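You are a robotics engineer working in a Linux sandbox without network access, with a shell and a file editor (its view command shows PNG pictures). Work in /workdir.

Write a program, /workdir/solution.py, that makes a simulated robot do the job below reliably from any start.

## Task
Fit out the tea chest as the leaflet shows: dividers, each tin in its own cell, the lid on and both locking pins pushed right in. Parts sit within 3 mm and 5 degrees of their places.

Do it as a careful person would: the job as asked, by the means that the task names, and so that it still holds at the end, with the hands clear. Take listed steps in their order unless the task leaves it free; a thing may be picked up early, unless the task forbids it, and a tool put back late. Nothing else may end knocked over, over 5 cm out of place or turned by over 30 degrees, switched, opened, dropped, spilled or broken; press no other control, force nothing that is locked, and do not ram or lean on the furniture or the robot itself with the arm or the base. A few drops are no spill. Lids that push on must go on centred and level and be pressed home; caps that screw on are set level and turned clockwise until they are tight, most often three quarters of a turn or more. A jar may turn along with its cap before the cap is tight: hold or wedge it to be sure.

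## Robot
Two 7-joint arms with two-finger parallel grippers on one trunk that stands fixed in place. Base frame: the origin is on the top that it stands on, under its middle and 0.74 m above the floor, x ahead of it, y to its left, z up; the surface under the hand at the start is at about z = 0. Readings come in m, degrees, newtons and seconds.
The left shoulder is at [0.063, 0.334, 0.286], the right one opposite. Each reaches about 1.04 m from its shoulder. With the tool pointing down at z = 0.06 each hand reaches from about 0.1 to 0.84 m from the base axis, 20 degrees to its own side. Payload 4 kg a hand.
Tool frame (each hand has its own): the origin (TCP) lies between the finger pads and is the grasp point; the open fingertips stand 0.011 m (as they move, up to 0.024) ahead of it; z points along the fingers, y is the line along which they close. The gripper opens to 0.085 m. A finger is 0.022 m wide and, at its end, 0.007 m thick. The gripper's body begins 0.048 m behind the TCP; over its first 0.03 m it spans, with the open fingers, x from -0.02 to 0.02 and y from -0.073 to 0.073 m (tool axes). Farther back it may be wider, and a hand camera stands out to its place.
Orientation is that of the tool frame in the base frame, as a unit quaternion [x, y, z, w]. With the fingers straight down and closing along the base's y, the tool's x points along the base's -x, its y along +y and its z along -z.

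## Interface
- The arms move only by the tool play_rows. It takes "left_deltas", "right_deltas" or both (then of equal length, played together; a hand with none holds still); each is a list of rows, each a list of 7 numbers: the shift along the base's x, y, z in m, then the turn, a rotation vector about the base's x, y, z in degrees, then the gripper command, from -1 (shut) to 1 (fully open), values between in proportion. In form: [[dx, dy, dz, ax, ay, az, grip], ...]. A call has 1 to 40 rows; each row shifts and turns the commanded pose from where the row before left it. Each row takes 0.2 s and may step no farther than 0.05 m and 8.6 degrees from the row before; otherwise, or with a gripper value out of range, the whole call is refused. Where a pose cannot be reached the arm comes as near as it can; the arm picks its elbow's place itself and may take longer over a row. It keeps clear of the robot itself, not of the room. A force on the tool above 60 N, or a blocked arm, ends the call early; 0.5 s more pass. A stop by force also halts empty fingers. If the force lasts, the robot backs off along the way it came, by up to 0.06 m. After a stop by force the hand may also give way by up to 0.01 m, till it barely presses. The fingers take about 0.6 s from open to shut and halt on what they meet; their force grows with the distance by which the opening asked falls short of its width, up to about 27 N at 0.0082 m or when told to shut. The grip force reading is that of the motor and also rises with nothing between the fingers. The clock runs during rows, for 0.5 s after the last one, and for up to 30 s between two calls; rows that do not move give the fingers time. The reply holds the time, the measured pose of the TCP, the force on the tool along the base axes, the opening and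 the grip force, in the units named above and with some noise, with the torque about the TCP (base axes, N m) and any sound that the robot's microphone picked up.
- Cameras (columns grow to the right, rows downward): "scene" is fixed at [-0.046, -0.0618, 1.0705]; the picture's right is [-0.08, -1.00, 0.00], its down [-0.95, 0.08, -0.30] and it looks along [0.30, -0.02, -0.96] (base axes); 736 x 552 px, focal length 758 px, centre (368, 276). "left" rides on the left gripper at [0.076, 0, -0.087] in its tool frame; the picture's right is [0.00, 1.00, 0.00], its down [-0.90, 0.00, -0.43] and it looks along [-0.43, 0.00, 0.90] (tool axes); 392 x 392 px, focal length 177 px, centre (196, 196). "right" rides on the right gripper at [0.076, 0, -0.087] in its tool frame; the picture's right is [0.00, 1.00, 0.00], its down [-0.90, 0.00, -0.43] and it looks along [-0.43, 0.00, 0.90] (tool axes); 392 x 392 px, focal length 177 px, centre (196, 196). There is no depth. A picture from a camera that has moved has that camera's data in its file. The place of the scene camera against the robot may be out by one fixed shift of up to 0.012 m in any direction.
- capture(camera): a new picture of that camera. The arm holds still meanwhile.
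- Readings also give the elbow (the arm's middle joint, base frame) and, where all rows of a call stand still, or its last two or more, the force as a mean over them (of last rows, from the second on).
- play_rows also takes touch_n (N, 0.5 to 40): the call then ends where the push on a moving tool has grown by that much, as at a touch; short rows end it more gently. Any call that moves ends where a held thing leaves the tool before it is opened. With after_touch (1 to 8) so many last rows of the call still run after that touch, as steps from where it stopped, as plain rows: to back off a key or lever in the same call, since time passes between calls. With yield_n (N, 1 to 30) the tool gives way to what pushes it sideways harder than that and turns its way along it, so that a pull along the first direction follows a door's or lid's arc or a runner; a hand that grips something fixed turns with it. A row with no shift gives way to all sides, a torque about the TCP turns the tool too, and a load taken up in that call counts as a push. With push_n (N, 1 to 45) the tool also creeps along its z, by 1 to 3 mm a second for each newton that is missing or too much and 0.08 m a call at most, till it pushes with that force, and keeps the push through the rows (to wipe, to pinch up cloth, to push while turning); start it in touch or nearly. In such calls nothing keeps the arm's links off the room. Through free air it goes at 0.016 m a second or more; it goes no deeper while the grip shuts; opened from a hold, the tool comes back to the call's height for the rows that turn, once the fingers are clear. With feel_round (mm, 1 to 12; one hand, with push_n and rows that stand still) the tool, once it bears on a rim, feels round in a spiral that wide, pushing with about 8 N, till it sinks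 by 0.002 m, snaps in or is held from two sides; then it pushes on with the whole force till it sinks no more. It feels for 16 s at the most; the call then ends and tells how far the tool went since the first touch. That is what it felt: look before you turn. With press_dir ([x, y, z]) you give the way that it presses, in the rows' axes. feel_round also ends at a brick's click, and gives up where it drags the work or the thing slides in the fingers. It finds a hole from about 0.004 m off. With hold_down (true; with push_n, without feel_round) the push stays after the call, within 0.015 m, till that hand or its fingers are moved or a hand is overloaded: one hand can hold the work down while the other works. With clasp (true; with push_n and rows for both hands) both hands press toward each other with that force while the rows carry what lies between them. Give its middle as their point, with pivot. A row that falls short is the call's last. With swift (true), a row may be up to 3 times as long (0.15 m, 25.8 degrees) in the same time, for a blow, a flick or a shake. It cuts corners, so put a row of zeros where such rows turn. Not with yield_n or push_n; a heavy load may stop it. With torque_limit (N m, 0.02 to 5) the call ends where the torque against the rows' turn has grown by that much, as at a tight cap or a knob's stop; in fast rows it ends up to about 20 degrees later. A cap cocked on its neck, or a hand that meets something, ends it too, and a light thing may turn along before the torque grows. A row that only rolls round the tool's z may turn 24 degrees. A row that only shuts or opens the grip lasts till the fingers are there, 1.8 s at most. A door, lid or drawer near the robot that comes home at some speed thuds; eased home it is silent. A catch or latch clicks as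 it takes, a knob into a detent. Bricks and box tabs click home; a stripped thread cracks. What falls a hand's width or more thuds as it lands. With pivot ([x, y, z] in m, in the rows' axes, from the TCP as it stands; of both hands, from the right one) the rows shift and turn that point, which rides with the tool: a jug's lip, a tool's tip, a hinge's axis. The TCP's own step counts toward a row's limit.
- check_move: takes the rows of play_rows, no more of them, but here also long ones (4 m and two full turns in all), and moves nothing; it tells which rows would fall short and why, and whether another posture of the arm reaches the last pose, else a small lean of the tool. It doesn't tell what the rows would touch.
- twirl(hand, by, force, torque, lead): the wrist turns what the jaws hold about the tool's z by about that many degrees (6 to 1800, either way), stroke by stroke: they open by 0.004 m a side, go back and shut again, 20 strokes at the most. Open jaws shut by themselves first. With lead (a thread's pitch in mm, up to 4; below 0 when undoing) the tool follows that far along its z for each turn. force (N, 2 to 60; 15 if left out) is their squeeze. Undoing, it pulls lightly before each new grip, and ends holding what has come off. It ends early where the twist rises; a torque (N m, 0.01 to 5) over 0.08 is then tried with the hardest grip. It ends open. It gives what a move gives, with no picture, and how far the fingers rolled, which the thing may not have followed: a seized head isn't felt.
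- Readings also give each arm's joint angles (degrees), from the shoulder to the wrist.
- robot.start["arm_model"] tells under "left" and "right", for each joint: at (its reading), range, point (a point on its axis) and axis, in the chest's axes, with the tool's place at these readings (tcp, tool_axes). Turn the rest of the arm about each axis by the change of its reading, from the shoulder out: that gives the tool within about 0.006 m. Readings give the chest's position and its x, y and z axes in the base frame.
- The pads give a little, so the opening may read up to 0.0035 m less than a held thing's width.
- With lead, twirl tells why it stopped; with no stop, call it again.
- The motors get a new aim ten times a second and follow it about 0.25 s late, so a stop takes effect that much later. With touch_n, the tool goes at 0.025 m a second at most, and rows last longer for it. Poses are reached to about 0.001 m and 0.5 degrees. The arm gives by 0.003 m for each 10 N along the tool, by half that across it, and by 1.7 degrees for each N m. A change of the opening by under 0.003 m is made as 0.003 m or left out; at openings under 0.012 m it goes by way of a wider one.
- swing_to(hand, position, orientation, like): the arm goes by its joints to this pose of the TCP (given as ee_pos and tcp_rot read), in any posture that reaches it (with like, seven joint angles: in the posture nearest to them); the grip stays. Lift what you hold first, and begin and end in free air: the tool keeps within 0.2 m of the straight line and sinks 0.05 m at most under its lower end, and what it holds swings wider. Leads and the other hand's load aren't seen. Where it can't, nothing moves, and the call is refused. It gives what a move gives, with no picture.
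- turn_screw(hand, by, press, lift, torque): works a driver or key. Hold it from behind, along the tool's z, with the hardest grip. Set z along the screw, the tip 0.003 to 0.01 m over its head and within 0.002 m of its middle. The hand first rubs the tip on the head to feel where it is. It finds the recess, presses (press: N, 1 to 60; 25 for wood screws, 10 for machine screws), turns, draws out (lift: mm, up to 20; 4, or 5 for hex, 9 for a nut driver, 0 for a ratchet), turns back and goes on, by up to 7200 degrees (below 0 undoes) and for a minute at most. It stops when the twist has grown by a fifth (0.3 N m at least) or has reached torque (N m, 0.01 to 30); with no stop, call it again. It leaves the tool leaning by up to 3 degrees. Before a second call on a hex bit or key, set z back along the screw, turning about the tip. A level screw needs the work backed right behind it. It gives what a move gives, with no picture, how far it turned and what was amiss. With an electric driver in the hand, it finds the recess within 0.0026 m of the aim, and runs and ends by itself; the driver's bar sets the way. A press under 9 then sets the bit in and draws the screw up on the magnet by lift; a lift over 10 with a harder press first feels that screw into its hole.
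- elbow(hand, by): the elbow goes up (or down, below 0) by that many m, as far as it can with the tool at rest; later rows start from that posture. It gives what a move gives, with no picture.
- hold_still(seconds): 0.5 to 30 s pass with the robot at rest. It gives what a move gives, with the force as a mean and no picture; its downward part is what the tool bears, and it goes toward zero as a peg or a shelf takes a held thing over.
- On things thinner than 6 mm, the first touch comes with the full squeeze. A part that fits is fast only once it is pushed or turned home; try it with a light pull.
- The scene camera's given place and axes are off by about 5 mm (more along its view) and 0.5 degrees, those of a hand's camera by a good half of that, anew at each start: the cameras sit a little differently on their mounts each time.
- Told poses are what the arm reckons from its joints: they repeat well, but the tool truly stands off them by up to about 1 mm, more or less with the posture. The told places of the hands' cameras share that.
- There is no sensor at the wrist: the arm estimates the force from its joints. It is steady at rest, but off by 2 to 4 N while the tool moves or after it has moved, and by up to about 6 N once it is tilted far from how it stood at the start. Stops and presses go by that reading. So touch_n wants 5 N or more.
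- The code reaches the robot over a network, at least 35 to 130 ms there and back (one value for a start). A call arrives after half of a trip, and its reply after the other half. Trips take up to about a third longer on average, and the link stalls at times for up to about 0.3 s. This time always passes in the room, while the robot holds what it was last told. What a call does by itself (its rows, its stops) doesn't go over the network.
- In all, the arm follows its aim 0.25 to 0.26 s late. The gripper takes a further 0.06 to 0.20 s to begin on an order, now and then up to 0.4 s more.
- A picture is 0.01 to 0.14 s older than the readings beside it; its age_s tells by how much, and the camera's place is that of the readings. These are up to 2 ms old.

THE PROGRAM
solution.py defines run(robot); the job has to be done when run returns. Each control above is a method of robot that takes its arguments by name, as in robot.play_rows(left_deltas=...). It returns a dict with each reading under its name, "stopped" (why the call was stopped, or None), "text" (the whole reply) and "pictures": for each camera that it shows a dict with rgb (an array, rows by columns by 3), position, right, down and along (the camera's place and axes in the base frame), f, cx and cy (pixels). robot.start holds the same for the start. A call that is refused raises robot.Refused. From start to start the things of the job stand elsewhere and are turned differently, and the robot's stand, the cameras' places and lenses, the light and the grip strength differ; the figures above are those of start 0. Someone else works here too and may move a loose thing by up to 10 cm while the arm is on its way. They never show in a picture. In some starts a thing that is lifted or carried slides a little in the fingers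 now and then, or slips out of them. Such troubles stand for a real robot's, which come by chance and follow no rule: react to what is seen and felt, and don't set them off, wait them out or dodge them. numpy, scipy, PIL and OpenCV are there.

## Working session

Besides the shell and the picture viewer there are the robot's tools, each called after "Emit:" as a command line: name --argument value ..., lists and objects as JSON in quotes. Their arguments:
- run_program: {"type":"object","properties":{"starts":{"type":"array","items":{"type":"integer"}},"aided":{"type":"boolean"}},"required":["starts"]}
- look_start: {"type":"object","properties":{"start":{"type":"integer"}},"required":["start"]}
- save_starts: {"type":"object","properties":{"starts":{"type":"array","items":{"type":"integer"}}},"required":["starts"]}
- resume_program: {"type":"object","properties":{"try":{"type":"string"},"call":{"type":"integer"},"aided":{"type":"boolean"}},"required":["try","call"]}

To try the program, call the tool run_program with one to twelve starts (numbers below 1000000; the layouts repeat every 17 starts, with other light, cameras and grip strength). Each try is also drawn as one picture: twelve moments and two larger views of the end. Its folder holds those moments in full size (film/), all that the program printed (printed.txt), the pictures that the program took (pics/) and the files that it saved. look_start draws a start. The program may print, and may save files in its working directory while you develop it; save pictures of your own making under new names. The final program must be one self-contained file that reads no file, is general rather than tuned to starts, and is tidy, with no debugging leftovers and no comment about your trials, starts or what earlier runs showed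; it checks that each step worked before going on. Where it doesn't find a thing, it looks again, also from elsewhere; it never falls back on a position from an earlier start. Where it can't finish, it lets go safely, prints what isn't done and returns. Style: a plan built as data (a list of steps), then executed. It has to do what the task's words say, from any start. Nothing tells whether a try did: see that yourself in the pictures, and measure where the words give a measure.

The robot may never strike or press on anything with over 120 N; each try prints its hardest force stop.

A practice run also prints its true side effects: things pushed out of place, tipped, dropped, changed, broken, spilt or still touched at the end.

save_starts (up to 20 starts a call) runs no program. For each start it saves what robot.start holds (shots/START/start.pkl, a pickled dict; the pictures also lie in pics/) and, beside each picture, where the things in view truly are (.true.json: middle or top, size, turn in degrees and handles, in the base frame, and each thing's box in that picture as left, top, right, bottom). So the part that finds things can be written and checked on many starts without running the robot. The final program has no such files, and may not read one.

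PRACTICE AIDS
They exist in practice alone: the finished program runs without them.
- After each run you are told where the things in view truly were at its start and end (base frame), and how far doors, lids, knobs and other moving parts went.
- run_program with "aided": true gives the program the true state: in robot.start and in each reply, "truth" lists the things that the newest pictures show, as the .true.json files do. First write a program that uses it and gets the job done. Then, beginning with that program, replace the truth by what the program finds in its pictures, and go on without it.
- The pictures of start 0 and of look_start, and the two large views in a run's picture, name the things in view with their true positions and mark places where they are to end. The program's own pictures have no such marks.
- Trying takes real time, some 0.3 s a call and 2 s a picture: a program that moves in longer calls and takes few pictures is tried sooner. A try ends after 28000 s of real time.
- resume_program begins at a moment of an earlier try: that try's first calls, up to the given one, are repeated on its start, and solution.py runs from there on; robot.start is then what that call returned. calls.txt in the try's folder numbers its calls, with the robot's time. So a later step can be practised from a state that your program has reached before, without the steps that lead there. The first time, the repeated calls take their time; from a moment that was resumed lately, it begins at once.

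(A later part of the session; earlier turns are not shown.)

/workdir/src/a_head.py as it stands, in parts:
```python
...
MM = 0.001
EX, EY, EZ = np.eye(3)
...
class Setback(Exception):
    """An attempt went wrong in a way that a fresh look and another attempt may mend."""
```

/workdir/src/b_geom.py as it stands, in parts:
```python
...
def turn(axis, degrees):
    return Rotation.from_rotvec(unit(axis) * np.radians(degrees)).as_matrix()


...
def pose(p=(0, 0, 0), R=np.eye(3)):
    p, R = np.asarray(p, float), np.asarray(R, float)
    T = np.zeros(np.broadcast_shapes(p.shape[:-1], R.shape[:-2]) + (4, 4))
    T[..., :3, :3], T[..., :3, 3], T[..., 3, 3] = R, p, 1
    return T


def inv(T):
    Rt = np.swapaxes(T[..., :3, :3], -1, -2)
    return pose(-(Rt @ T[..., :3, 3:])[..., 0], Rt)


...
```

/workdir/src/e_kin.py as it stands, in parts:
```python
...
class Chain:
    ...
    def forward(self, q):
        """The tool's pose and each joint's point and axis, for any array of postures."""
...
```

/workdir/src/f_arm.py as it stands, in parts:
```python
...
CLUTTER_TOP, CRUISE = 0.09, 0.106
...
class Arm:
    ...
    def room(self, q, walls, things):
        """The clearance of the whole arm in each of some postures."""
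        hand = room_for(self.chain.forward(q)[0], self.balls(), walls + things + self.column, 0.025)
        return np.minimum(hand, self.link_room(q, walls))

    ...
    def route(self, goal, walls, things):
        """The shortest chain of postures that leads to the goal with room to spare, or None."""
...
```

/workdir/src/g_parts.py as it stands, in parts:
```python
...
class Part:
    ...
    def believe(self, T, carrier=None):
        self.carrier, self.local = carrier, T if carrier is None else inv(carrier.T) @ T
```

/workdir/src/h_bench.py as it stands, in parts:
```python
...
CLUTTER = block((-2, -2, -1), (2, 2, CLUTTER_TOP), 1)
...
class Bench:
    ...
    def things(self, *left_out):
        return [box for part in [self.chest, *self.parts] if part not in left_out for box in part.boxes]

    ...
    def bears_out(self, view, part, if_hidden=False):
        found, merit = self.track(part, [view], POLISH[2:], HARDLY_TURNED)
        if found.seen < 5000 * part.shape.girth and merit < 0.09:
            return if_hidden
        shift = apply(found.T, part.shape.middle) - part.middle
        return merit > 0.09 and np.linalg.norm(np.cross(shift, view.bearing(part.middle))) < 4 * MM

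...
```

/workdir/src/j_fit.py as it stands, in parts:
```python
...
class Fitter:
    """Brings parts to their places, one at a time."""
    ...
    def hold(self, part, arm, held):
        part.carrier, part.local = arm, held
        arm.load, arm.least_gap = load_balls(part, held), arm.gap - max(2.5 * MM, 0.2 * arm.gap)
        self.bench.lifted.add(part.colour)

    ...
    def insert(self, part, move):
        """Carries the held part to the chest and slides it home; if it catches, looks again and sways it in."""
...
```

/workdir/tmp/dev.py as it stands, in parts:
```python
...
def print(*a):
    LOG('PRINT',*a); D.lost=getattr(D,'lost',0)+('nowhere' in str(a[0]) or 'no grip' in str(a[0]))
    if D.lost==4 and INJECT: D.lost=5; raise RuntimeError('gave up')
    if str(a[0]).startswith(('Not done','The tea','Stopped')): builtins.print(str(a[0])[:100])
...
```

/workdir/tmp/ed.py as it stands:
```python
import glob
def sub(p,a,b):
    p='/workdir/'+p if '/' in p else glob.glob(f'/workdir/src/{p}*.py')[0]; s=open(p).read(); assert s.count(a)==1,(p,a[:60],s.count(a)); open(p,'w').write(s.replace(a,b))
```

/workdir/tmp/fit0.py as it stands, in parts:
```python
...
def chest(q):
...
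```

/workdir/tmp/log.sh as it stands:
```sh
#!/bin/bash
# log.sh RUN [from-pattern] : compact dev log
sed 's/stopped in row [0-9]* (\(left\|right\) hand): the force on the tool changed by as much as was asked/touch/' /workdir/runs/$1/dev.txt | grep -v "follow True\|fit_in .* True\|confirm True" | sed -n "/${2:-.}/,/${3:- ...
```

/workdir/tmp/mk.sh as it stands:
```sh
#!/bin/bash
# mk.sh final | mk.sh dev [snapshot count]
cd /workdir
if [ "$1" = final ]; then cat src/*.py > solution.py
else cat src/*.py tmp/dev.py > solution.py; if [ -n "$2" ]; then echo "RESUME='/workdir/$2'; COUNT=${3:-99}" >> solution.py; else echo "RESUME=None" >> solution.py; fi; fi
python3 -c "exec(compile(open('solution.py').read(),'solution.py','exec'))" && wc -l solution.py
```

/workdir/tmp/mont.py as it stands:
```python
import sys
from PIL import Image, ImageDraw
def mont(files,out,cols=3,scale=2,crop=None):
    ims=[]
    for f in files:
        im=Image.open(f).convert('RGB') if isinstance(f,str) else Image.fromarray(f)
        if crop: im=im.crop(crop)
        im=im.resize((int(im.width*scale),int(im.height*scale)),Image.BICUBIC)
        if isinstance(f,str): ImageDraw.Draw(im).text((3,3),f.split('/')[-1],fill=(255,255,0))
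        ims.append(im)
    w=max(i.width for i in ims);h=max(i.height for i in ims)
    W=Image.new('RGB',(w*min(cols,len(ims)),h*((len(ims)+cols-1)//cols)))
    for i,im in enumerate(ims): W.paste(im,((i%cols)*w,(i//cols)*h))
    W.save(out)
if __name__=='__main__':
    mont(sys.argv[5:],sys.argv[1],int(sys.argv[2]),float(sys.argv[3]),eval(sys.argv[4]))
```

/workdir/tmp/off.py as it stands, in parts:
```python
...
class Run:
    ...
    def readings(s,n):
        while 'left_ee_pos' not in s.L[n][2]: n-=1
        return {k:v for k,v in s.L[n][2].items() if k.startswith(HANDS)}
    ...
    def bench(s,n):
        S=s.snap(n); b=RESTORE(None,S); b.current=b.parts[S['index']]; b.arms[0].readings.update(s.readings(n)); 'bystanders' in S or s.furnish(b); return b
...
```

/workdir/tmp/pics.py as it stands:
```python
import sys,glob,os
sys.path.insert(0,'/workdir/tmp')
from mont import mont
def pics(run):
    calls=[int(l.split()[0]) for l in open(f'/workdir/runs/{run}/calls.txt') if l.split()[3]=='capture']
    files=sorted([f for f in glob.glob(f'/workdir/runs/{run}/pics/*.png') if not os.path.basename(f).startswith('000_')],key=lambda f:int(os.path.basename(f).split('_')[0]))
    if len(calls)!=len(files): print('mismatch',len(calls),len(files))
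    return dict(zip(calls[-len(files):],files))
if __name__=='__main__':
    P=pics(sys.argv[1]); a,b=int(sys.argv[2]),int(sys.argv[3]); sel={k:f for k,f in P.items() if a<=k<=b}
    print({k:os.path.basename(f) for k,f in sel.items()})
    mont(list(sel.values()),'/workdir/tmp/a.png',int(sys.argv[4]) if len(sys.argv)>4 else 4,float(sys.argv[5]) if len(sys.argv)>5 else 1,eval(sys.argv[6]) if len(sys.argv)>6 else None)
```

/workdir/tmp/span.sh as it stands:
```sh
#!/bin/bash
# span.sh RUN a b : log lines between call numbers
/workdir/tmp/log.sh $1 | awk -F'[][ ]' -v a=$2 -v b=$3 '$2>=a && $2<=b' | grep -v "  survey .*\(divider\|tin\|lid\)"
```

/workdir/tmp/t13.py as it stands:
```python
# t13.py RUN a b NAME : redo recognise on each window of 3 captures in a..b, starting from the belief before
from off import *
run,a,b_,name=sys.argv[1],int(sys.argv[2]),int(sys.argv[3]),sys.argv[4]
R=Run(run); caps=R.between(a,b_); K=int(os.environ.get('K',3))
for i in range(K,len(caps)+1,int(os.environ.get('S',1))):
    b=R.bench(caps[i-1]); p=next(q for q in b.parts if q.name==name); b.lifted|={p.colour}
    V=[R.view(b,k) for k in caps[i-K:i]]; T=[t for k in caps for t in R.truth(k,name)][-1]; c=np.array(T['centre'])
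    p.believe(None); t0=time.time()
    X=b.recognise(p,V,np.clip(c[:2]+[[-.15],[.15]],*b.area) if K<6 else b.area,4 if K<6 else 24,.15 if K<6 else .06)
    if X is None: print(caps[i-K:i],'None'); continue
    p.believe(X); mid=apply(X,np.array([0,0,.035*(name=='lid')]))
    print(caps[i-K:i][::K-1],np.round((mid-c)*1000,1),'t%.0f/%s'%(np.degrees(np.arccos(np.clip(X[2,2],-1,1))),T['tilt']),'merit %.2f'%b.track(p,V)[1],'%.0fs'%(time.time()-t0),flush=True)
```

View /workdir/tmp/a.png

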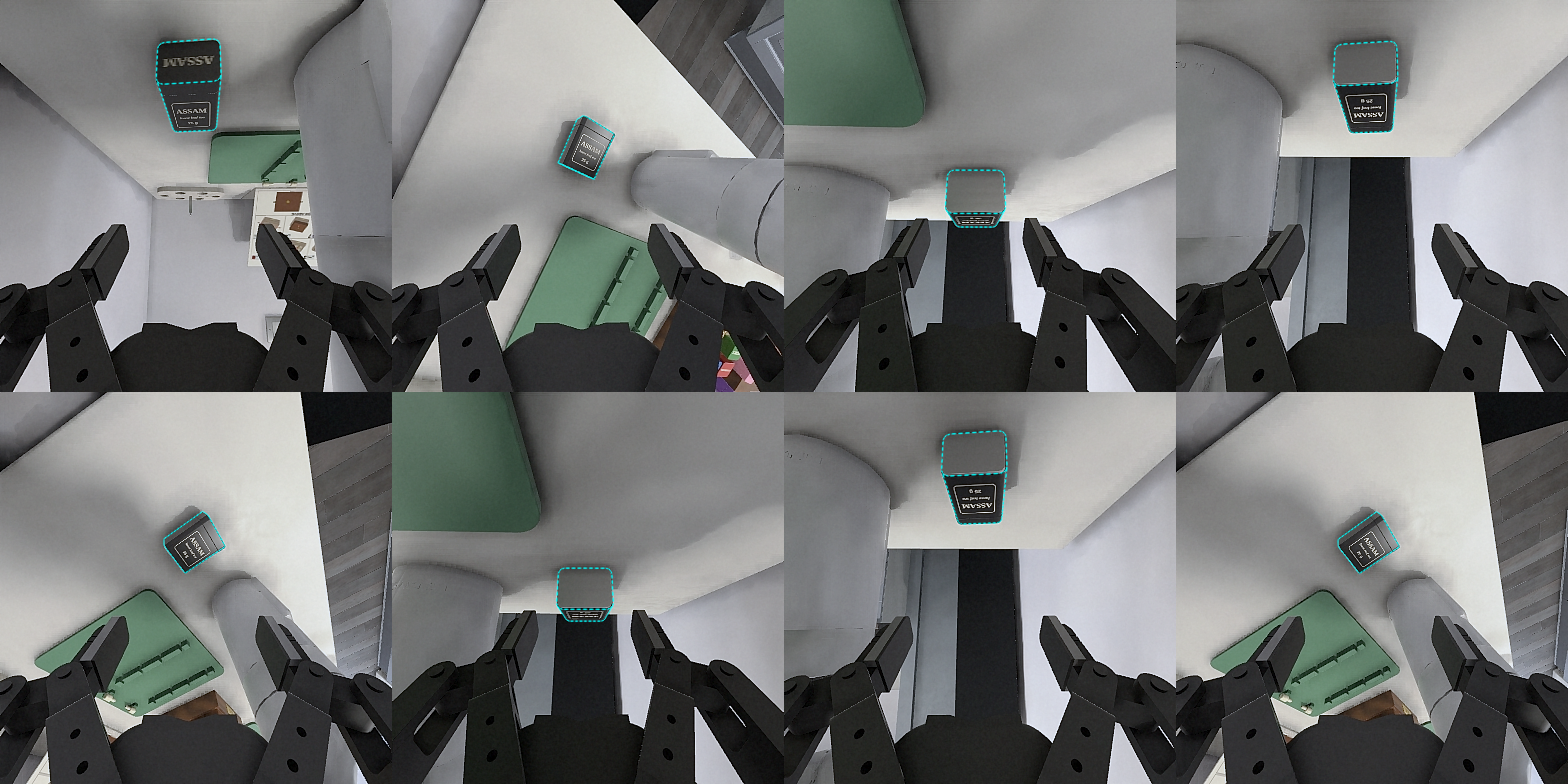

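```bash
cd /workdir && python3 - <<'E'
import sys; sys.path.insert(0,'/workdir/tmp')
from ed import sub
sub('j_','''        if not bench.bears_out(view, part, if_hidden=True):
            raise Setback("it is no longer where it was")
''','''        # A sheen can spoil this one view, so it does not count twice against the same place.
        if np.linalg.norm(part.middle - self.missed_at) > 4 * MM and not bench.bears_out(view, part, if_hidden=True):
            self.missed_at = part.middle
            raise Setback("it is no longer where it was")
''')
sub('j_','''        self.failed, self.presses = [], 0

    def reach''','''        self.failed, self.presses, self.missed_at = [], 0, np.inf

    def reach''')
sub('f_','''        for (lean, bend), swing in product(((10, 90), (-15, 115), (-12, 50)), (0, 0.5, 1)):
            ready = np.array([0, lean, 0, bend, 0, 80, 0]) * self.chain.signs
''','''        for (lean, bend, nod), swing in product(FOLDS, (0, 0.5, 1)):
            ready = np.array([0, lean, 0, bend, 0, nod, 0]) * self.chain.signs
''')
sub('f_','''CLUTTER_TOP, CRUISE''','''FOLDS = ((10, 90, 80), (-15, 115, 80), (-12, 50, 80), (-13, 135, 60), (-45, 110, 75), (-40, 60, 35))
CLUTTER_TOP, CRUISE''')
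sub('f_','''        postures = np.vstack([postures, between''','''        postures = np.vstack([postures, self.trail, between''')
E
cat > tmp/q8.py <<'E'
from off import *
R=Run('020_start21'); n=573
b=R.bench(n); p=b.current; arm=b.arms[1]; b.chest.believe(b.chest.T)
T=pose([.0747,-.4677,.0185],turn(EZ,94.7)@turn(EX,90)); p.believe(T)
b.arms[0].readings.update(R.readings(571)); Fitter.hold(type('F',(),{'bench':b}),p,arm,inv(arm.T)@T); b.arms[0].readings.update(R.readings(573))
walls=b.walls(arm); things=b.things(p)+[CLUTTER]
for f in FOLDS:
    q=np.array([[j,f[0],0,f[1],0,f[2],r] for j in (-60,-90,-120) for r in (-90,0,90)])*arm.chain.signs*(arm.chain.signs[0],1,1,1,1,1,1)
    print(f,np.round(arm.room(q,walls,things)*1000),np.round(arm.chain.forward(q[4])[0][:3,3]*1000))
for trail in (0,1):
  arm.trail=[np.array(R.L[k][2]['right_joint angles']) for k in (557,558,560,561,562,563,566)] if trail else [arm.q]
  for goal in (arm.parked,np.array([30,30,0,110,0,40,100.]),np.array([-13,22,0,126,8,70,-120.])):
    t0=time.time(); r=arm.route(goal,walls,things); print(trail,None if r is None else np.round(r).astype(int).tolist(),'%.1f'%(time.time()-t0))
E
python3 tmp/q8.py
```

```text
(10, 90, 80) [-107. -127. -116. -154. -154. -154. -118. -126. -109.] [  62. -712.  336.]
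(-15, 115, 80) [ 25.  18.  25.  18. -20.  18.  25.  17.  25.] [  62. -530.  328.]
(-12, 50, 80) [-102.  -92.  -89. -102. -102. -102.  -90.  -95. -102.] [  62. -709.  800.]
(-13, 135, 60) [24. 25. 24. 24. 16. 24. 24. 25. 24.] [  62. -491.  220.]
(-45, 110, 75) [-31. -31. -31.  25.  25.  25.  25.  25.  25.] [  62. -516.  479.]
(-40, 60, 35) [-2. -2. -2. 25. 25. 25. 25. 25. 25.] [  62. -420. 1081.]
0 None 3.9
0 [[-144, -13, 0, 135, 0, 60, -8], [30, 30, 0, 110, 0, 40, 100]] 1.2
0 [[-144, 4, 16, 131, -32, 73, -22], [-72, -13, 0, 135, 0, 60, -8], [-13, 22, 0, 126, 8, 70, -120]] 0.9
1 None 4.0
1 [[-144, -13, 0, 135, 0, 60, -8], [30, 30, 0, 110, 0, 40, 100]] 1.4
1 [[-144, 4, 16, 131, -32, 73, -22], [-72, -13, 0, 135, 0, 60, -8], [-13, 22, 0, 126, 8, 70, -120]] 1.0
```

```bash
cd /workdir && python3 - <<'E'
import sys; sys.path.insert(0,'/workdir/tmp')
from ed import sub
sub('f_',', (-45, 110, 75), (-40, 60, 35))',', (-45, 110, 75))')
sub('f_','for _ in range(150):','for _ in range(600):')
E
python3 tmp/q8.py | tail -6; python3 tmp/t6.py 020_start{18,19,21,24,26,29,31,59} | cut -c1-220
```

```text
0 [[-144, 3, 16, 129, -33, 72, -19], [-72, -13, 0, 135, 0, 60, -8], [-65, -21, -27, 98, 3, 90, -25], [0, -12, 0, 50, 0, 62, -8]] 4.4
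0 [[-144, -13, 0, 135, 0, 60, -8], [30, 30, 0, 110, 0, 40, 100]] 1.3
0 [[-144, 4, 16, 131, -32, 73, -22], [-72, -13, 0, 135, 0, 60, -8], [-13, 22, 0, 126, 8, 70, -120]] 0.9
1 [[-144, 3, 16, 129, -33, 72, -19], [-72, -13, 0, 135, 0, 60, -8], [-13, -15, 0, 115, 0, 80, 6], [0, -12, 0, 50, 0, 62, -8]] 4.5
1 [[-144, -13, 0, 135, 0, 60, -8], [30, 30, 0, 110, 0, 40, 100]] 1.3
1 [[-144, 4, 16, 131, -32, 73, -22], [-72, -13, 0, 135, 0, 60, -8], [-13, 22, 0, 126, 8, 70, -120]] 0.9
## 020_start18 chest [334.1  25.1   0. ] y-
  73 back long : DROP@101[281,-211,54]t0 > OK
  110 front long : DROP@134[319,-19,63]t26 > HO > DROP@177[342,-120,11]t90 > drag > HO > OK
  303 right short : DROP@322? > OK
  388 blue tin : DROP@408[359,146,32]t0 > OK
  527 orange tin : DROP@546[249,328,65]t0 > OK
  709 lid : DROP@724[378,373,44]t0 > OK
  766 left pin : DROP@786[530,-317,6]t173 > aside > DROP@835[333,172,14]t90 > aside > OK
  909 right pin : DROP@932[511,-288,6]t4 > OK
  979 right pin : OK > PRINT The tea chest
## 020_start19 chest [334.6  75.9   0. ] y-
  111 front long : DROP@143? > OK
  232 red tin : aside > OK
  352 green tin : DROP@373[305,211,24]t90 > aside > OK
  439 orange tin : SLIP@457[366,197,35]t37 > OK
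  609 lid : DROP@624[435,203,74]t24 > nowhere to be seen*4
## 020_start21 chest [283.4 -25.2   0. ] y-
  78 back long : DROP@97[272,-160,75]t4 > OK
  180 left short : DROP@203[301,-65,56]t90 > HO > OK
  369 blue tin : DROP@386[322,103,24]t79 > aside > no longer where it > OK
  533 black tin : aside > DROP@548[75,-468,19]t90 > aside > right arm finds no > aside > right arm finds no > aside > right arm finds no > aside > right arm finds no > aside > no longer where it > aside > no longer where
## 020_start24 chest [334. 125.   0.] y-0.1
  299 blue tin : SLIP@318[288,297,66]t0 > OK
  387 orange tin : DROP@407[341,96,82]t57 > OK
  558 lid : DROP@572[432,291,76]t19 > no two views of > nowhere to be seen > fingers shut to 0.0*2 > nowhere to be seen*3
## 020_start26 chest [233.8  24.9   0. ] y-
  80 back long : DROP@98[242,-104,20]t0 > OK
  140 front long : DROP@161[231,20,37]t91 > HO > OK
  307 red tin : DROP@325[409,-159,38]t40 > nowhere to be seen*4
## 020_start29 chest [ 334.5 -174.7    0. ]
  76 back long : DROP@95[326,-295,20]t0 > OK
  145 front long : DROP@169? > OK
  252 red tin : DROP@270[476,-346,41]t0 > OK
  427 black tin : aside > DROP@505[459,-176,57]t0 > OK
  536 purple tin : DROP@552[442,-7,28]t90 > aside > OK
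  621 pink tin : DROP@635[359,-47,24]t79 > OK
  670 white tin : aside*2 > DROP@747[289,-175,42]t0 > OK
  797 left pin : DROP@814[388,-120,89]t1 > OK
  858 right pin : DROP@876[449,-329,15]t177 > OK
  925 right pin : OK > PRINT The tea chest
## 020_start31 chest [ 333.9 -175.1    0. ]
  76 back long : DROP@91[332,-307,2]t90 > drag > HO > OK
  182 front long : DROP@197[321,-351,19]t90 > HO > OK
  299 right short : DROP@323? > OK
  359 yellow tin : DROP@375[411,-434,41]t0 > DROP@395[395,-310,28]t80 > OK
  521 black tin : DROP@541[335,-174,42]t0 > OK
  673 left pin : DROP@692[472,-351,15]t2 > OK
  735 right pin : DROP@753[374,-323,6]t5 > aside > OK
  828 right pin : OK > PRINT The tea chest
## 020_start59 chest [233.4 -74.9   0. ] y-
  119 front long : HO > OK
  213 right short : DROP@235[266,-229,16]t100 > HO > OK
  335 yellow tin : DROP@350[392,-308,26]t102 > aside*2 > OK
  508 orange tin : aside > DROP@528[42,247,19]t90 > aside > SLIP@623[366,-169,32]t0 > OK
  659 black tin : aside > DROP@676[275,-452,28]t90 > aside > SLIP@701[260,-196,28]t90 > aside*2 > OK
  789 purple tin : nowhere to be seen*4
```

```bash
cd /workdir && W=190 tmp/span.sh 020_start59 81 175 | head -30; W=190 tmp/span.sh 020_start18 766 905 | grep -v "chest moved\|stop: touch" | head -40
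```

```text
[81 209s c36]   survey left pin [ 352.6 -340.7   19. ] y-92.2 t0.0
[81 209s c36]   survey right pin [ 354.4 -285.5   19. ] y91.6 t0.0
[81 209s c36]   flat ['[253.6 209.9 -10.5] y0.3', '[ 257.3 -358.7  -10.5] y-1.7']
[81 209s c36] ===== back long divider
[85 248s c37] locate [ 207.9 -312.5   29. ] y88.2 t0.0 2 views merit 0.33 | truth d=[-0.1 -0.5  0. ] y-92.0 t0
[85 248s c37] choose left cost 1.4 tilts 0/0 w5 open23 drop0 home=True [256.4 -74.8  30. ] y89.9 t0.0 
[97 272s c38] grasped gap 4.4 held-nominal [-0.   0.  -0.3] | truth d=[-0.4 -0.7  0. ] y-92.0 t1
[109 293s c39]   inspect 2 views d(tool) [-0.3  0.3 -0.4] [0.  0.1 0.1] sup 0.54 | truth d=[ 0.4 -0.5  0.6] y-90.0 t0
[111 299s c39]    stop: touch [257.  -76.1  58.3] F [1.5, 1.4, 0.1] touch 7
[112 300s c39]   stroke True sway 0.0 part-goal [-0.2 -0.7  0.4] F [0.7 4.2 9.6] gap 4.4
[119 310s c40]   shortfall -1.8 [-0.1  0.1  0. ] [ 0.  0. -0.] | truth d=[-0.   0.8 -0. ] y-90.0 t0
[119 310s c40] ===== front long divider
[127 326s c41] locate [ 162.9 -310.9   29. ] y88.1 t0.0 2 views merit 0.35 | truth d=[-0.1  0.1  0. ] y-92.0 t0
[127 326s c43] choose left cost 2.1 tilts 30/15 w5 open23 drop0 home=False [300.   0. 180.] y90.0 t15.0 HANDOVER
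[137 350s c43] grasped gap 4.4 held-nominal [-0.2  0.  -0.1] | truth d=[ 0.1 -0.   0.1] y-92.0 t0
[144 360s c44]   inspect 2 views d(tool) [ 0.1 -0.2 -0.9] [0.2 0.2 0.2] sup 0.48 | truth d=[0.4 0.1 0.2] y-90.0 t15
[151 377s c44] grasped gap 4.8 held-nominal [0.1 0.  0.3] | truth d=[0.2 0.1 0. ] y-90.0 t15
[156 392s c45]   chest moved [-1.  0.] 0.0 1 views
[165 410s c46]   inspect 2 views d(tool) [ 0.3 -0.   6.5] [-0.   0.6  0. ] sup 0.59 | truth d=[-0.6 -0.1 -1.3] y90.0 t1
[167 415s c46]   stroke True sway 0.0 part-goal [ 0.1  0.1 -1.8] F [-2.  -0.5  3.2] gap 4.4
[174 424s c46]   shortfall 0.8 [-0.2 -0.   0. ] [0. 0. 0.] | truth d=[-0.9 -0.   0. ] y90.0 t0
[174 424s c46] ===== left short divider
[766 1583s c196]   shortfall -0.3 [0. 0. 0.] [0. 0. 0.] | truth d=[ 1.5 -0.9  0. ] y-90.0 t0
[766 1583s c196] ===== left pin
[774 1598s c197] locate [ 426.  -228.4   18.8] y-86.8 t0.0 2 views merit 0.39 | truth d=[ 0.1 -0.4 -0.2] y-87.0 t0
[774 1598s c197] choose right cost 0.9 tilts 0/0 w12 open19 drop0 home=True [336.9 117.6  48.6] y89.8 t0.0 
[782 1614s c197]   felt: tips 17.1 nominal 16.3
[783 1616s c197] grasped gap 11.7 held-nominal [-0.1  0.  -0.6] | truth d=[-0.1 -0.5  0. ] y-87.0 t0
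[786 1621s c198] INJECTED DROP [ 433.5 -169.3  111.7] y-57.1 t0.2
[787 1622s c198]    SOUND ['heard: thud']
[788 1624s c198] RECOVER Slipped('it slipped out of the fingers')
[790 1626s c198] PRINT left pin: it slipped out of the fingers
[796 1637s c199] locate [ 424.9 -184.7   19. ] y98.6 t0.0 2 views merit 0.33 | truth d=[ 0.7 -1.8  4. ] y96.0 t17
[796 1637s c204] choose left cost 4.1 tilts 0/0 w6 open13 drop0 home=False [458.8 146.2   4.5] y53.6 t0.0 
[806 1664s c205]   felt: tips 11.0 nominal 14.7
[807 1666s c205] grasped gap 5.7 held-nominal [ 0.4 -0.   3.4] | truth d=[ 0.2 -0.5  1.6] y99.0 t17
[815 1683s c206] put_down [459.5 146.2   8.1] y53.2 t0.1 | truth d=[-1.9 -3.   2.1] y53.0 t0
[820 1692s c207] locate [461.7 149.5   5.9] y52.2 t0.0 2 views merit 0.41 | truth d=[ 0.3  0.3 -0.1] y53.0 t0
[820 1692s c207] choose left cost 0.8 tilts 0/0 w12 open19 drop0 home=True [336.9 117.6  48.6] y89.8 t0.0 
[828 1709s c207]   felt: tips 1.2 nominal 3.4
[829 1710s c207] grasped gap 11.7 held-nominal [-0.3  0.   2.5] | truth d=[0.2 0.9 0.1] y51.0 t0
[835 1720s c208] INJECTED DROP [333.8 136.7  48.3] y89.6 t0.2
[837 1723s c208] RECOVER Slipped('it slipped out of the fingers')
[840 1727s c208] PRINT left pin: it slipped out of the fingers
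[846 1737s c209] locate [332.5 172.7  15. ] y172.9 t90.0 2 views merit 0.43 | truth d=[-0.5  0.7 -0. ] y-60.0 t90
[846 1737s c214] choose right cost 6.9 tilts 12/43 w12 open19 drop0 home=False [383.8 251.2  21.3] y45.0 t35.0 
[859 1766s c215]   felt: tips 1.0 nominal 3.7
[860 1767s c215] grasped gap 12.0 held-nominal [-2.6  0.   0.4] | truth d=[0.1 0.6 0. ] y-180.0 t90
[863 1775s c215] REFUSED swing_to it found no way there; nothing moved
[870 1791s c215] put_down [384.1 251.6  25. ] y45.2 t35.0 | truth d=[2.6 8.2 9.4] y43.0 t60
[878 1810s c217] locate [380.8 243.2  14.8] y42.9 t0.0 2 views merit 0.48 | truth d=[-0.5 -0.1 -0.2] y43.0 t60
[878 1810s c217] choose left cost 1.4 tilts 0/0 w12 open19 drop0 home=True [333.8 118.2  48.6] y90.1 t0.0 
[886 1829s c217]   felt: tips 10.0 nominal 12.2
[887 1830s c217] grasped gap 11.7 held-nominal [0.6 0.  2.7] | truth d=[-0.6  0.   0.3] y43.0 t61
[902 1861s c218]   stroke True sway 0.8 part-goal [0.5 0.3 0.3] F [-1.1  8.6  0.9] gap 11.7
```

```bash
cd /workdir && tmp/mk.sh dev && echo "INJECT={'divider':.4,'lid':.8,'pin':.8,'tin':.3}; ONLY=None" >> solution.py
```

```text
2596 solution.py
```

Emit:
run_program --starts '[34,71,73,57,78,79,47,67]' --aided true

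```text
start 34: the program ran to its end; ended at 1739 s after 692 calls; force stops 0; side effects: none; picture: runs/021_start34/film.png
truly, at the start (base frame, m): long divider middle [0.214, -0.365, 0.029], turned -89.0 degrees; short divider middle [0.304, -0.364, 0.029], turned -89.0 degrees; long divider middle [0.259, -0.364, 0.029], turned -89.0 degrees; short divider middle [0.349, -0.363, 0.029], turned -89.0 degrees; red tea tin middle [0.379, -0.478, 0.041], turned -53.0 degrees; blue tea tin middle [0.3, 0.005, 0.019], turned 2.0 degrees; yellow tea tin middle [0.309, -0.476, 0.041], turned 170.0 degrees; green tea tin middle [0.116, 0.064, 0.032], turned -15.0 degrees; black tea tin middle [0.068, -0.452, 0.032], turned 83.0 degrees; orange tea tin middle [0.065, 0.132, 0.032], turned 180.0 degrees; purple tea tin middle [0.421, 0.072, 0.041], turned -88.0 degrees; white tea tin middle [0.085, 0.225, 0.032], turned -60.0 degrees; pink tea tin middle [0.356, 0.069, 0.041], turned -88.0 degrees; chest lid middle [0.356, 0.214, 0.044], turned -88.0 degrees; locking pin middle [0.403, -0.33, 0.019], turned 91.0 degrees; locking pin middle [0.404, -0.388, 0.019], turned -89.0 degrees
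truly, at the end (base frame, m): long divider middle [0.307, -0.125, 0.03], turned 90.0 degrees; short divider middle [0.285, -0.097, 0.03], turned 0.0 degrees; long divider middle [0.262, -0.125, 0.03], turned 90.0 degrees; short divider middle [0.285, -0.152, 0.03], turned 180.0 degrees; red tea tin middle [0.465, -0.34, 0.032], turned -11.0 degrees; blue tea tin middle [0.3, 0.005, 0.019], turned 2.0 degrees; yellow tea tin middle [0.309, -0.476, 0.041], turned 170.0 degrees; green tea tin middle [0.116, 0.064, 0.032], turned -15.0 degrees; black tea tin middle [0.068, -0.452, 0.032], turned 83.0 degrees; orange tea tin middle [0.065, 0.132, 0.032], turned 180.0 degrees; purple tea tin middle [0.421, 0.072, 0.041], turned -88.0 degrees; white tea tin middle [0.085, 0.225, 0.032], turned -60.0 degrees; pink tea tin middle [0.356, 0.069, 0.041], turned -88.0 degrees; chest lid middle [0.356, 0.214, 0.044], turned -88.0 degrees; locking pin middle [0.403, -0.33, 0.019], turned 93.0 degrees; locking pin middle [0.404, -0.388, 0.019], turned -89.0 degrees
", line 2418, in fit_in
    print(f"{part.name}: {trouble}")
    ~~~~~^^^^^^^^^^^^^^^^^^^^^^^^^^^
  File "solution.py", line 2573, in print
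    if D.lost==4 and INJECT: D.lost=5; raise RuntimeError('gave up')
                                       ^^^^^^^^^^^^^^^^^^^^^^^^^^^^^
RuntimeError: gave up

calls 692 t 1739 cpu 359 rss 429 real 1718

start 71: the program ran to its end; ended at 2432 s after 1125 calls; force stops 1, the hardest at 68 N; side effects: none; picture: runs/021_start71/film.png
truly, at the start (base frame, m): long divider middle [0.27, -0.424, 0.029], turned -91.0 degrees; short divider middle [0.36, -0.427, 0.029], turned -91.0 degrees; long divider middle [0.315, -0.426, 0.029], turned -91.0 degrees; short divider middle [0.405, -0.428, 0.029], turned -91.0 degrees; red tea tin middle [0.436, -0.571, 0.041], turned -91.0 degrees; blue tea tin middle [0.324, 0.005, 0.041], turned -90.0 degrees; yellow tea tin middle [0.338, -0.592, 0.041], turned -73.0 degrees; green tea tin middle [0.231, 0.042, 0.041], turned -90.0 degrees; black tea tin middle [0.059, -0.512, 0.032], turned -38.0 degrees; orange tea tin middle [0.09, 0.02, 0.032], turned 120.0 degrees; purple tea tin middle [0.476, 0.005, 0.041], turned -94.0 degrees; white tea tin middle [0.166, 0.174, 0.019], turned -76.0 degrees; pink tea tin middle [0.389, 0.005, 0.041], turned -90.0 degrees; chest lid middle [0.394, 0.15, 0.044], turned -90.0 degrees; locking pin middle [0.46, -0.397, 0.019], turned 89.0 degrees; locking pin middle [0.459, -0.455, 0.019], turned -91.0 degrees
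truly, at the end (base frame, m): chest lid middle [0.335, -0.173, 0.075], turned -90.0 degrees; locking pin middle [0.335, -0.078, 0.048], turned 90.0 degrees; locking pin middle [0.334, -0.269, 0.048], turned -90.0 degrees
The tea chest is fitted out.
calls 1124 t 2432 cpu 259 rss 429 real 2321

start 73: the program ran to its end; ended at 1913 s after 927 calls; force stops 0; side effects: none; picture: runs/021_start73/film.png
truly, at the start (base frame, m): long divider middle [0.251, -0.105, 0.029], turned -88.0 degrees; short divider middle [0.341, -0.102, 0.029], turned -88.0 degrees; long divider middle [0.296, -0.104, 0.029], turned -88.0 degrees; short divider middle [0.386, -0.1, 0.029], turned -88.0 degrees; red tea tin middle [0.441, -0.187, 0.041], turned 32.0 degrees; blue tea tin middle [0.332, 0.326, 0.041], turned -91.0 degrees; yellow tea tin middle [0.332, -0.227, 0.041], turned 143.0 degrees; green tea tin middle [0.267, 0.346, 0.041], turned -91.0 degrees; black tea tin middle [0.239, -0.247, 0.041], turned -53.0 degrees; orange tea tin middle [0.16, 0.334, 0.032], turned 20.0 degrees; purple tea tin middle [0.464, 0.282, 0.038], turned 117.0 degrees; pink tea tin middle [0.397, 0.325, 0.041], turned -91.0 degrees; chest lid middle [0.404, 0.47, 0.044], turned -91.0 degrees; locking pin middle [0.44, -0.066, 0.019], turned 92.0 degrees; locking pin middle [0.442, -0.124, 0.019], turned -88.0 degrees; cutting board middle [0.348, -0.147, 0.011], turned -88.0 degrees
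truly, at the end (base frame, m): chest lid middle [0.334, 0.126, 0.075], turned 90.0 degrees; locking pin middle [0.334, 0.03, 0.048], turned -90.0 degrees
The tea chest is fitted out.
calls 926 t 1912 cpu 191 rss 425 real 1812

start 57: the program ran to its end; ended at 2032 s after 921 calls; force stops 0; side effects: none; picture: runs/021_start57/film.png
truly, at the start (base frame, m): long divider middle [0.236, -0.125, 0.029], turned -86.0 degrees; short divider middle [0.325, -0.119, 0.029], turned -86.0 degrees; long divider middle [0.281, -0.122, 0.029], turned -86.0 degrees; short divider middle [0.37, -0.117, 0.029], turned -86.0 degrees; red tea tin middle [0.464, -0.31, 0.037], turned -74.0 degrees; blue tea tin middle [0.294, 0.308, 0.041], turned -171.0 degrees; yellow tea tin middle [0.334, -0.262, 0.041], turned -86.0 degrees; green tea tin middle [0.167, 0.291, 0.019], turned 109.0 degrees; black tea tin middle [0.232, -0.262, 0.041], turned 114.0 degrees; orange tea tin middle [0.21, 0.407, 0.038], turned 25.0 degrees; purple tea tin middle [0.461, 0.286, 0.041], turned 31.0 degrees; white tea tin middle [0.24, 0.594, 0.032], turned 59.0 degrees; pink tea tin middle [0.389, 0.305, 0.041], turned -90.0 degrees; chest lid middle [0.397, 0.537, 0.044], turned -96.0 degrees; locking pin middle [0.423, -0.081, 0.019], turned 94.0 degrees; locking pin middle [0.427, -0.139, 0.019], turned -86.0 degrees
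truly, at the end (base frame, m): chest lid middle [0.335, 0.125, 0.075], turned 90.0 degrees; locking pin middle [0.336, 0.226, 0.014], turned 133.0 degrees; locking pin middle [0.427, -0.139, 0.019], turned -86.0 degrees; tea chest middle [0.334, 0.125, 0.029], turned -90.0 degrees; cutting board middle [0.333, -0.164, 0.011], turned -86.0 degrees
", line 2418, in fit_in
    print(f"{part.name}: {trouble}")
    ~~~~~^^^^^^^^^^^^^^^^^^^^^^^^^^^
  File "solution.py", line 2573, in print
    if D.lost==4 and INJECT: D.lost=5; raise RuntimeError('gave up')
                                       ^^^^^^^^^^^^^^^^^^^^^^^^^^^^^
RuntimeError: gave up

calls 921 t 2032 cpu 319 rss 425 real 1984

start 78: the program ran to its end; ended at 1547 s after 754 calls; force stops 0; side effects: none; picture: runs/021_start78/film.png
truly, at the start (base frame, m): long divider middle [0.268, -0.092, 0.029], turned -92.0 degrees; short divider middle [0.358, -0.095, 0.029], turned -92.0 degrees; long divider middle [0.313, -0.093, 0.029], turned -92.0 degrees; short divider middle [0.403, -0.097, 0.029], turned -92.0 degrees; red tea tin middle [0.45, -0.204, 0.041], turned 169.0 degrees; blue tea tin middle [0.324, 0.305, 0.041], turned -90.0 degrees; yellow tea tin middle [0.353, -0.238, 0.041], turned -92.0 degrees; green tea tin middle [0.23, 0.321, 0.041], turned 149.0 degrees; black tea tin middle [0.091, -0.205, 0.032], turned 167.0 degrees; orange tea tin middle [0.268, 0.405, 0.041], turned 14.0 degrees; purple tea tin middle [0.454, 0.305, 0.041], turned -90.0 degrees; white tea tin middle [0.205, 0.501, 0.036], turned 174.0 degrees; pink tea tin middle [0.389, 0.305, 0.041], turned -90.0 degrees; chest lid middle [0.394, 0.45, 0.044], turned -90.0 degrees; locking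 pin middle [0.46, -0.067, 0.019], turned 88.0 degrees; locking pin middle [0.457, -0.125, 0.019], turned -92.0 degrees
truly, at the end (base frame, m): chest lid middle [0.335, 0.126, 0.075], turned 90.0 degrees; locking pin middle [0.335, 0.03, 0.048], turned -90.0 degrees
The tea chest is fitted out.
calls 754 t 1547 cpu 138 rss 427 real 1469

start 79: the program ran to its end; ended at 2280 s after 1090 calls; force stops 0; side effects: none; picture: runs/021_start79/film.png
truly, at the start (base frame, m): long divider middle [0.241, -0.197, 0.029], turned -90.0 degrees; short divider middle [0.331, -0.198, 0.029], turned -90.0 degrees; long divider middle [0.286, -0.198, 0.029], turned -90.0 degrees; short divider middle [0.376, -0.198, 0.029], turned -90.0 degrees; red tea tin middle [0.427, -0.314, 0.041], turned 99.0 degrees; blue tea tin middle [0.324, 0.205, 0.041], turned -90.0 degrees; yellow tea tin middle [0.331, -0.325, 0.041], turned -130.0 degrees; black tea tin middle [0.241, -0.326, 0.041], turned 127.0 degrees; orange tea tin middle [0.197, 0.345, 0.032], turned -32.0 degrees; purple tea tin middle [0.476, 0.202, 0.041], turned -62.0 degrees; white tea tin middle [0.257, 0.459, 0.038], turned 121.0 degrees; pink tea tin middle [0.389, 0.205, 0.041], turned -90.0 degrees; chest lid middle [0.408, 0.383, 0.044], turned -112.0 degrees; locking pin middle [0.431, -0.167, 0.019], turned 90.0 degrees; locking pin middle [0.43, -0.224, 0.019], turned -90.0 degrees; tea chest middle [0.334, 0.025, 0.029], turned -90.0 degrees
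truly, at the end (base frame, m): chest lid middle [0.335, 0.026, 0.075], turned 90.0 degrees; locking pin middle [0.334, 0.122, 0.048], turned 90.0 degrees
The tea chest is fitted out.
calls 1089 t 2280 cpu 216 rss 425 real 2180

start 47: the program ran to its end; ended at 2238 s after 986 calls; force stops 0; side effects: none; picture: runs/021_start47/film.png
truly, at the start (base frame, m): long divider middle [0.25, -0.197, 0.029], turned -90.0 degrees; short divider middle [0.34, -0.196, 0.029], turned -90.0 degrees; long divider middle [0.295, -0.196, 0.029], turned -90.0 degrees; short divider middle [0.385, -0.196, 0.029], turned -90.0 degrees; red tea tin middle [0.408, -0.365, 0.041], turned -57.0 degrees; blue tea tin middle [0.318, 0.233, 0.041], turned -32.0 degrees; yellow tea tin middle [0.321, -0.35, 0.041], turned -83.0 degrees; green tea tin middle [0.203, 0.233, 0.019], turned -61.0 degrees; black tea tin middle [0.113, -0.209, 0.032], turned 55.0 degrees; orange tea tin middle [0.133, 0.247, 0.032], turned 64.0 degrees; purple tea tin middle [0.466, 0.155, 0.024], turned 92.0 degrees; white tea tin middle [0.262, 0.422, 0.041], turned -163.0 degrees; pink tea tin middle [0.41, 0.242, 0.041], turned -91.0 degrees; chest lid middle [0.418, 0.387, 0.044], turned -91.0 degrees; locking pin middle [0.44, -0.164, 0.019], turned 90.0 degrees; locking pin middle [0.44, -0.222, 0.019], turned -90.0 degrees
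truly, at the end (base frame, m): chest lid middle [0.332, 0.017, 0.075], turned -91.0 degrees; locking pin middle [0.44, -0.164, 0.019], turned 90.0 degrees; locking pin middle [0.525, -0.034, 0.014], turned -162.0 degrees; tea chest middle [0.332, 0.017, 0.029], turned -91.0 degrees; cutting board middle [0.345, -0.241, 0.011], turned -90.0 degrees
", line 2418, in fit_in
    print(f"{part.name}: {trouble}")
    ~~~~~^^^^^^^^^^^^^^^^^^^^^^^^^^^
  File "solution.py", line 2573, in print
    if D.lost==4 and INJECT: D.lost=5; raise RuntimeError('gave up')
                                       ^^^^^^^^^^^^^^^^^^^^^^^^^^^^^
RuntimeError: gave up

calls 986 t 2238 cpu 425 rss 428 real 2266

start 67: the program ran to its end; ended at 4108 s after 1890 calls; force stops 6, the hardest at 80 N; side effects: none; picture: runs/021_start67/film.png
truly, at the start (base frame, m): long divider middle [0.237, -0.411, 0.029], turned -89.0 degrees; short divider middle [0.327, -0.41, 0.029], turned -89.0 degrees; long divider middle [0.282, -0.41, 0.029], turned -89.0 degrees; short divider middle [0.372, -0.409, 0.029], turned -89.0 degrees; red tea tin middle [0.421, -0.575, 0.041], turned 120.0 degrees; blue tea tin middle [0.333, -0.044, 0.038], turned -103.0 degrees; yellow tea tin middle [0.309, -0.587, 0.041], turned 179.0 degrees; green tea tin middle [0.131, 0.042, 0.032], turned -127.0 degrees; black tea tin middle [0.182, -0.514, 0.035], turned 79.0 degrees; orange tea tin middle [0.145, 0.116, 0.032], turned -13.0 degrees; purple tea tin middle [0.484, 0.02, 0.041], turned 81.0 degrees; white tea tin middle [0.137, 0.212, 0.032], turned -98.0 degrees; pink tea tin middle [0.409, 0.01, 0.041], turned -92.0 degrees; chest lid middle [0.419, 0.155, 0.044], turned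 -92.0 degrees; locking pin middle [0.427, -0.376, 0.019], turned 91.0 degrees; locking pin middle [0.428, -0.434, 0.019], turned -89.0 degrees
truly, at the end (base frame, m): chest lid middle [0.332, -0.176, 0.075], turned -91.0 degrees; locking pin middle [0.738, -0.392, 0.006], turned 78.0 degrees; locking pin middle [0.333, -0.078, 0.048], turned 90.0 degrees
Not done: right pin, left pin
calls 1890 t 4108 cpu 650 rss 429 real 3830
```

```bash
cd /workdir; python3 tmp/t6.py 021_start{34,71,73,57,78,79,47,67} | cut -c1-330
```

```text
## 021_start34 chest [ 284.6 -125.6    0. ]
  155 left short : DROP@175[292,-325,22]t83 > aside > HO > no longer where it > HO > OK
  355 red tin : DROP@372[465,-340,32]t180 > no two views of > nowhere to be seen > aside > no longer where it > nowhere to be seen*3
## 021_start71 chest [ 334.4 -174.8    0. ]
  74 back long : DROP@88[272,-388,32]t104 > drag*4 > HO > DROP@184[276,-225,60]t90 > HO > OK
  248 front long : DROP@262[320,-198,57]t21 > OK
  301 left short : DROP@319[306,-392,22]t87 > HO > OK
  418 red tin : DROP@434[514,-537,29]t110 > aside > OK
  495 yellow tin : DROP@511[378,-523,41]t0 > OK
  542 blue tin : DROP@559[299,-196,69]t90 > aside > left arm finds no > aside > SLIP@635[549,78,32]t0 > OK
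  818 white tin : aside > SLIP@837[152,-16,19]t90 > aside*2 > SLIP@882[175,-95,19]t90 > aside > OK
  1013 right pin : aside > right hand met something > aside > right hand met something > aside > DROP@1066[465,-214,6]t172 > OK
  1117 right pin : OK > PRINT The tea chest
## 021_start73 chest [333.1 125.1   0. ] y0
  113 front long : DROP@142? > OK
  230 red tin : DROP@247[491,-48,38]t45 > caught > OK
  375 orange tin : aside > OK
  456 purple tin : DROP@471[330,284,38]t163 > aside*2 > OK
  621 white tin : aside > OK
  672 lid : DROP@687[426,361,44]t0 > DROP@706[426,361,69]t0 > OK
  743 left pin : DROP@762[421,99,6]t3 > aside > OK
  830 right pin : DROP@849[374,-26,15]t2 > aside > OK
  919 right pin : OK > PRINT The tea chest
## 021_start57 chest [333.7 124.9   0. ] y-
  125 back long : caught > OK
  219 left short : DROP@237[326,-119,54]t0 > OK
  315 red tin : DROP@331[463,10,23]t90 > aside > OK
  454 green tin : aside*2 > OK
  536 orange tin : aside > OK
  704 lid : DROP@719[423,443,44]t0 > OK
  761 left pin : DROP@792[336,226,14]t90 > no grip reaches it*4
## 021_start78 chest [333.5 124.5   0. ] y0
  111 front long : DROP@139[311,125,36]t4 > press > OK
  239 red tin : no longer where it > OK
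  311 blue tin : DROP@329[327,305,41]t0 > OK
  546 lid : DROP@560[378,223,73]t25 > DROP@580[335,125,75]t0 > OK
  589 left pin : DROP@606[440,71,6]t3 > OK
  648 right pin : DROP@669[382,-25,15]t4 > aside > OK
  747 right pin : OK > PRINT The tea chest
## 021_start79 chest [334.2  24.8   0. ] y-
  115 front long : DROP@136[318,-27,66]t28 > OK
  174 left short : DROP@191[345,-95,7]t72 > drag*7 > HO > OK
  396 right short : DROP@413[323,-21,73]t5 > OK
  481 yellow tin : DROP@500[379,-30,42]t0 > OK
  542 green tin : DROP@560[167,245,57]t0 > OK
  694 pink tin : DROP@708[360,77,105]t0 > OK
  743 white tin : DROP@759[125,172,19]t90 > aside > OK
  932 right pin : DROP@951[348,-83,6]t62 > aside > DROP@1003[364,-94,6]t30 > aside > OK
  1081 right pin : OK > PRINT The tea chest
## 021_start47 chest [334.2  25.7   0. ] y-
  72 back long : SLIP@89[376,23,37]t90 > drag > HO > DROP@142[361,-84,58]t84 > HO > DROP@188[349,45,41]t81 > HO > OK
  259 front long : DROP@279? > OK
  330 right short : DROP@350[348,-51,78]t0 > DROP@380? > OK
  421 yellow tin : DROP@440[376,-39,42]t0 > OK
  449 blue tin : DROP@468[364,138,32]t0 > OK
  501 green tin : aside > DROP@521[170,167,19]t90 > aside > left hand met something > aside > OK
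  634 black tin : DROP@654[332,16,42]t0 > OK
  668 purple tin : aside > OK
  783 lid : DROP@798[420,293,44]t0 > OK
  836 left pin : DROP@854[525,-34,14]t90 > no grip reaches it*4
## 021_start67 chest [ 333.9 -174.8    0. ]
  192 right short : DROP@219? > OK
  290 yellow tin : DROP@306[353,-526,41]t0 > OK
  431 black tin : aside > OK
  482 purple tin : DROP@498[458,-8,41]t0 > OK
  530 pink tin : DROP@547[335,-42,24]t95 > aside*2 > OK
  633 white tin : DROP@652[297,-35,37]t18 > OK
  685 lid : DROP@703[335,-175,75]t0 > OK
  747 right pin : DROP@763[738,-392,6]t85 > no two views of*7 > nowhere to be seen > no two views of*2 > left arm was stopped*6 > no two views of > FAIL > right pin, left pin
```

```bash
cd /workdir && W=170 tmp/log.sh 021_start34 "===== red tin" | grep -v "survey .*\(pin\|lid\|purple\|white\|blue\|green\|orange\|black\|yellow\)\|flat\|chest moved" | head -24; python3 tmp/pics.py 021_start34 375 412 5 0.8; python3 tmp/t13.py 021_start34 375 412 "red tin"
```

```text
[355 802s c81] ===== red tin
[360 812s c82] locate [ 379.2 -479.1   40.3] y127.5 t0.0 2 views merit 0.45 | truth d=[ 0.2 -1.1 -0.7] y-53.0 t0
[360 812s c82] choose right cost 0.6 tilts 0/0 w37 open55 drop0 home=True [329.5 -70.3  41.5] y-90.0 t0.0 
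[369 830s c82] grasped gap 36.8 held-nominal [0.4 0.  0.1] | truth d=[ 0.5 -0.  -0.7] y-53.0 t0
[372 840s c83] INJECTED DROP [ 421.4 -326.7  138.2] y46.2 t0.9
[374 843s c83] RECOVER Slipped('it slipped out of the fingers')
[376 846s c83] PRINT red tin: it slipped out of the fingers
[411 930s c110]   survey red tin [ 465.7 -340.5   31.5] y170.3 t0.0
[443 1016s c145]   survey red tin [ 464.5 -340.7   31.5] y-10.5 t180.0
[476 1106s c174]   survey red tin [ 461.2 -285.2   70.6] y80.2 t39.4
[478 1131s c175] PRINT red tin: no two views of it agree
[523 1242s c210]   survey red tin None
[523 1242s c210] PRINT red tin: it is nowhere to be seen
[548 1316s c245]   survey red tin [ 455.5 -375.1   33.8] y166.8 t172.5
[579 1408s c268]   survey red tin [ 459.4 -296.5   40.6] y111.8 t30.0
[589 1446s c272] locate [ 464.5 -340.1   31.5] y-11.5 t180.0 3 views merit 0.24 | truth d=[-0.5 -0.1 -0.5] y-11.0 t180
[589 1446s c283] choose left cost 6.1 tilts 45/45 w37 open55 drop0 home=False [ 123.5 -126.3   23.5] y0.0 t90.0 
[599 1478s c284] RECOVER Setback('it is no longer where it was')
[602 1482s c284] PRINT red tin: it is no longer where it was
[642 1587s c311]   survey red tin None
[642 1587s c311] PRINT red tin: it is nowhere to be seen
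[666 1658s c333]   survey red tin None
[666 1658s c333] PRINT red tin: it is nowhere to be seen
[692 1739s c359]   survey red tin None
{379: '424_right.png', 381: '426_right.png', 383: '428_right.png', 387: '433_left.png', 389: '435_left.png', 391: '437_left.png', 395: '441_left.png', 397: '443_left.png', 401: '448_right.png', 403: '450_right.png', 405: '452_right.png', 407: '454_right.png', 411: '458_right.png'}
[379, 381, 383] None
[381, 387] [ 0.2 -1.  -0.5] t0/180 merit 0.15 1s
[383, 387, 389] None
[387, 389, 391] None
[389, 391, 395] None
[391, 395, 397] None
[395, 397, 401] None
[397, 401, 403] None
[401, 403, 405] None
[403, 405, 407] None
[405, 407, 411] None
```

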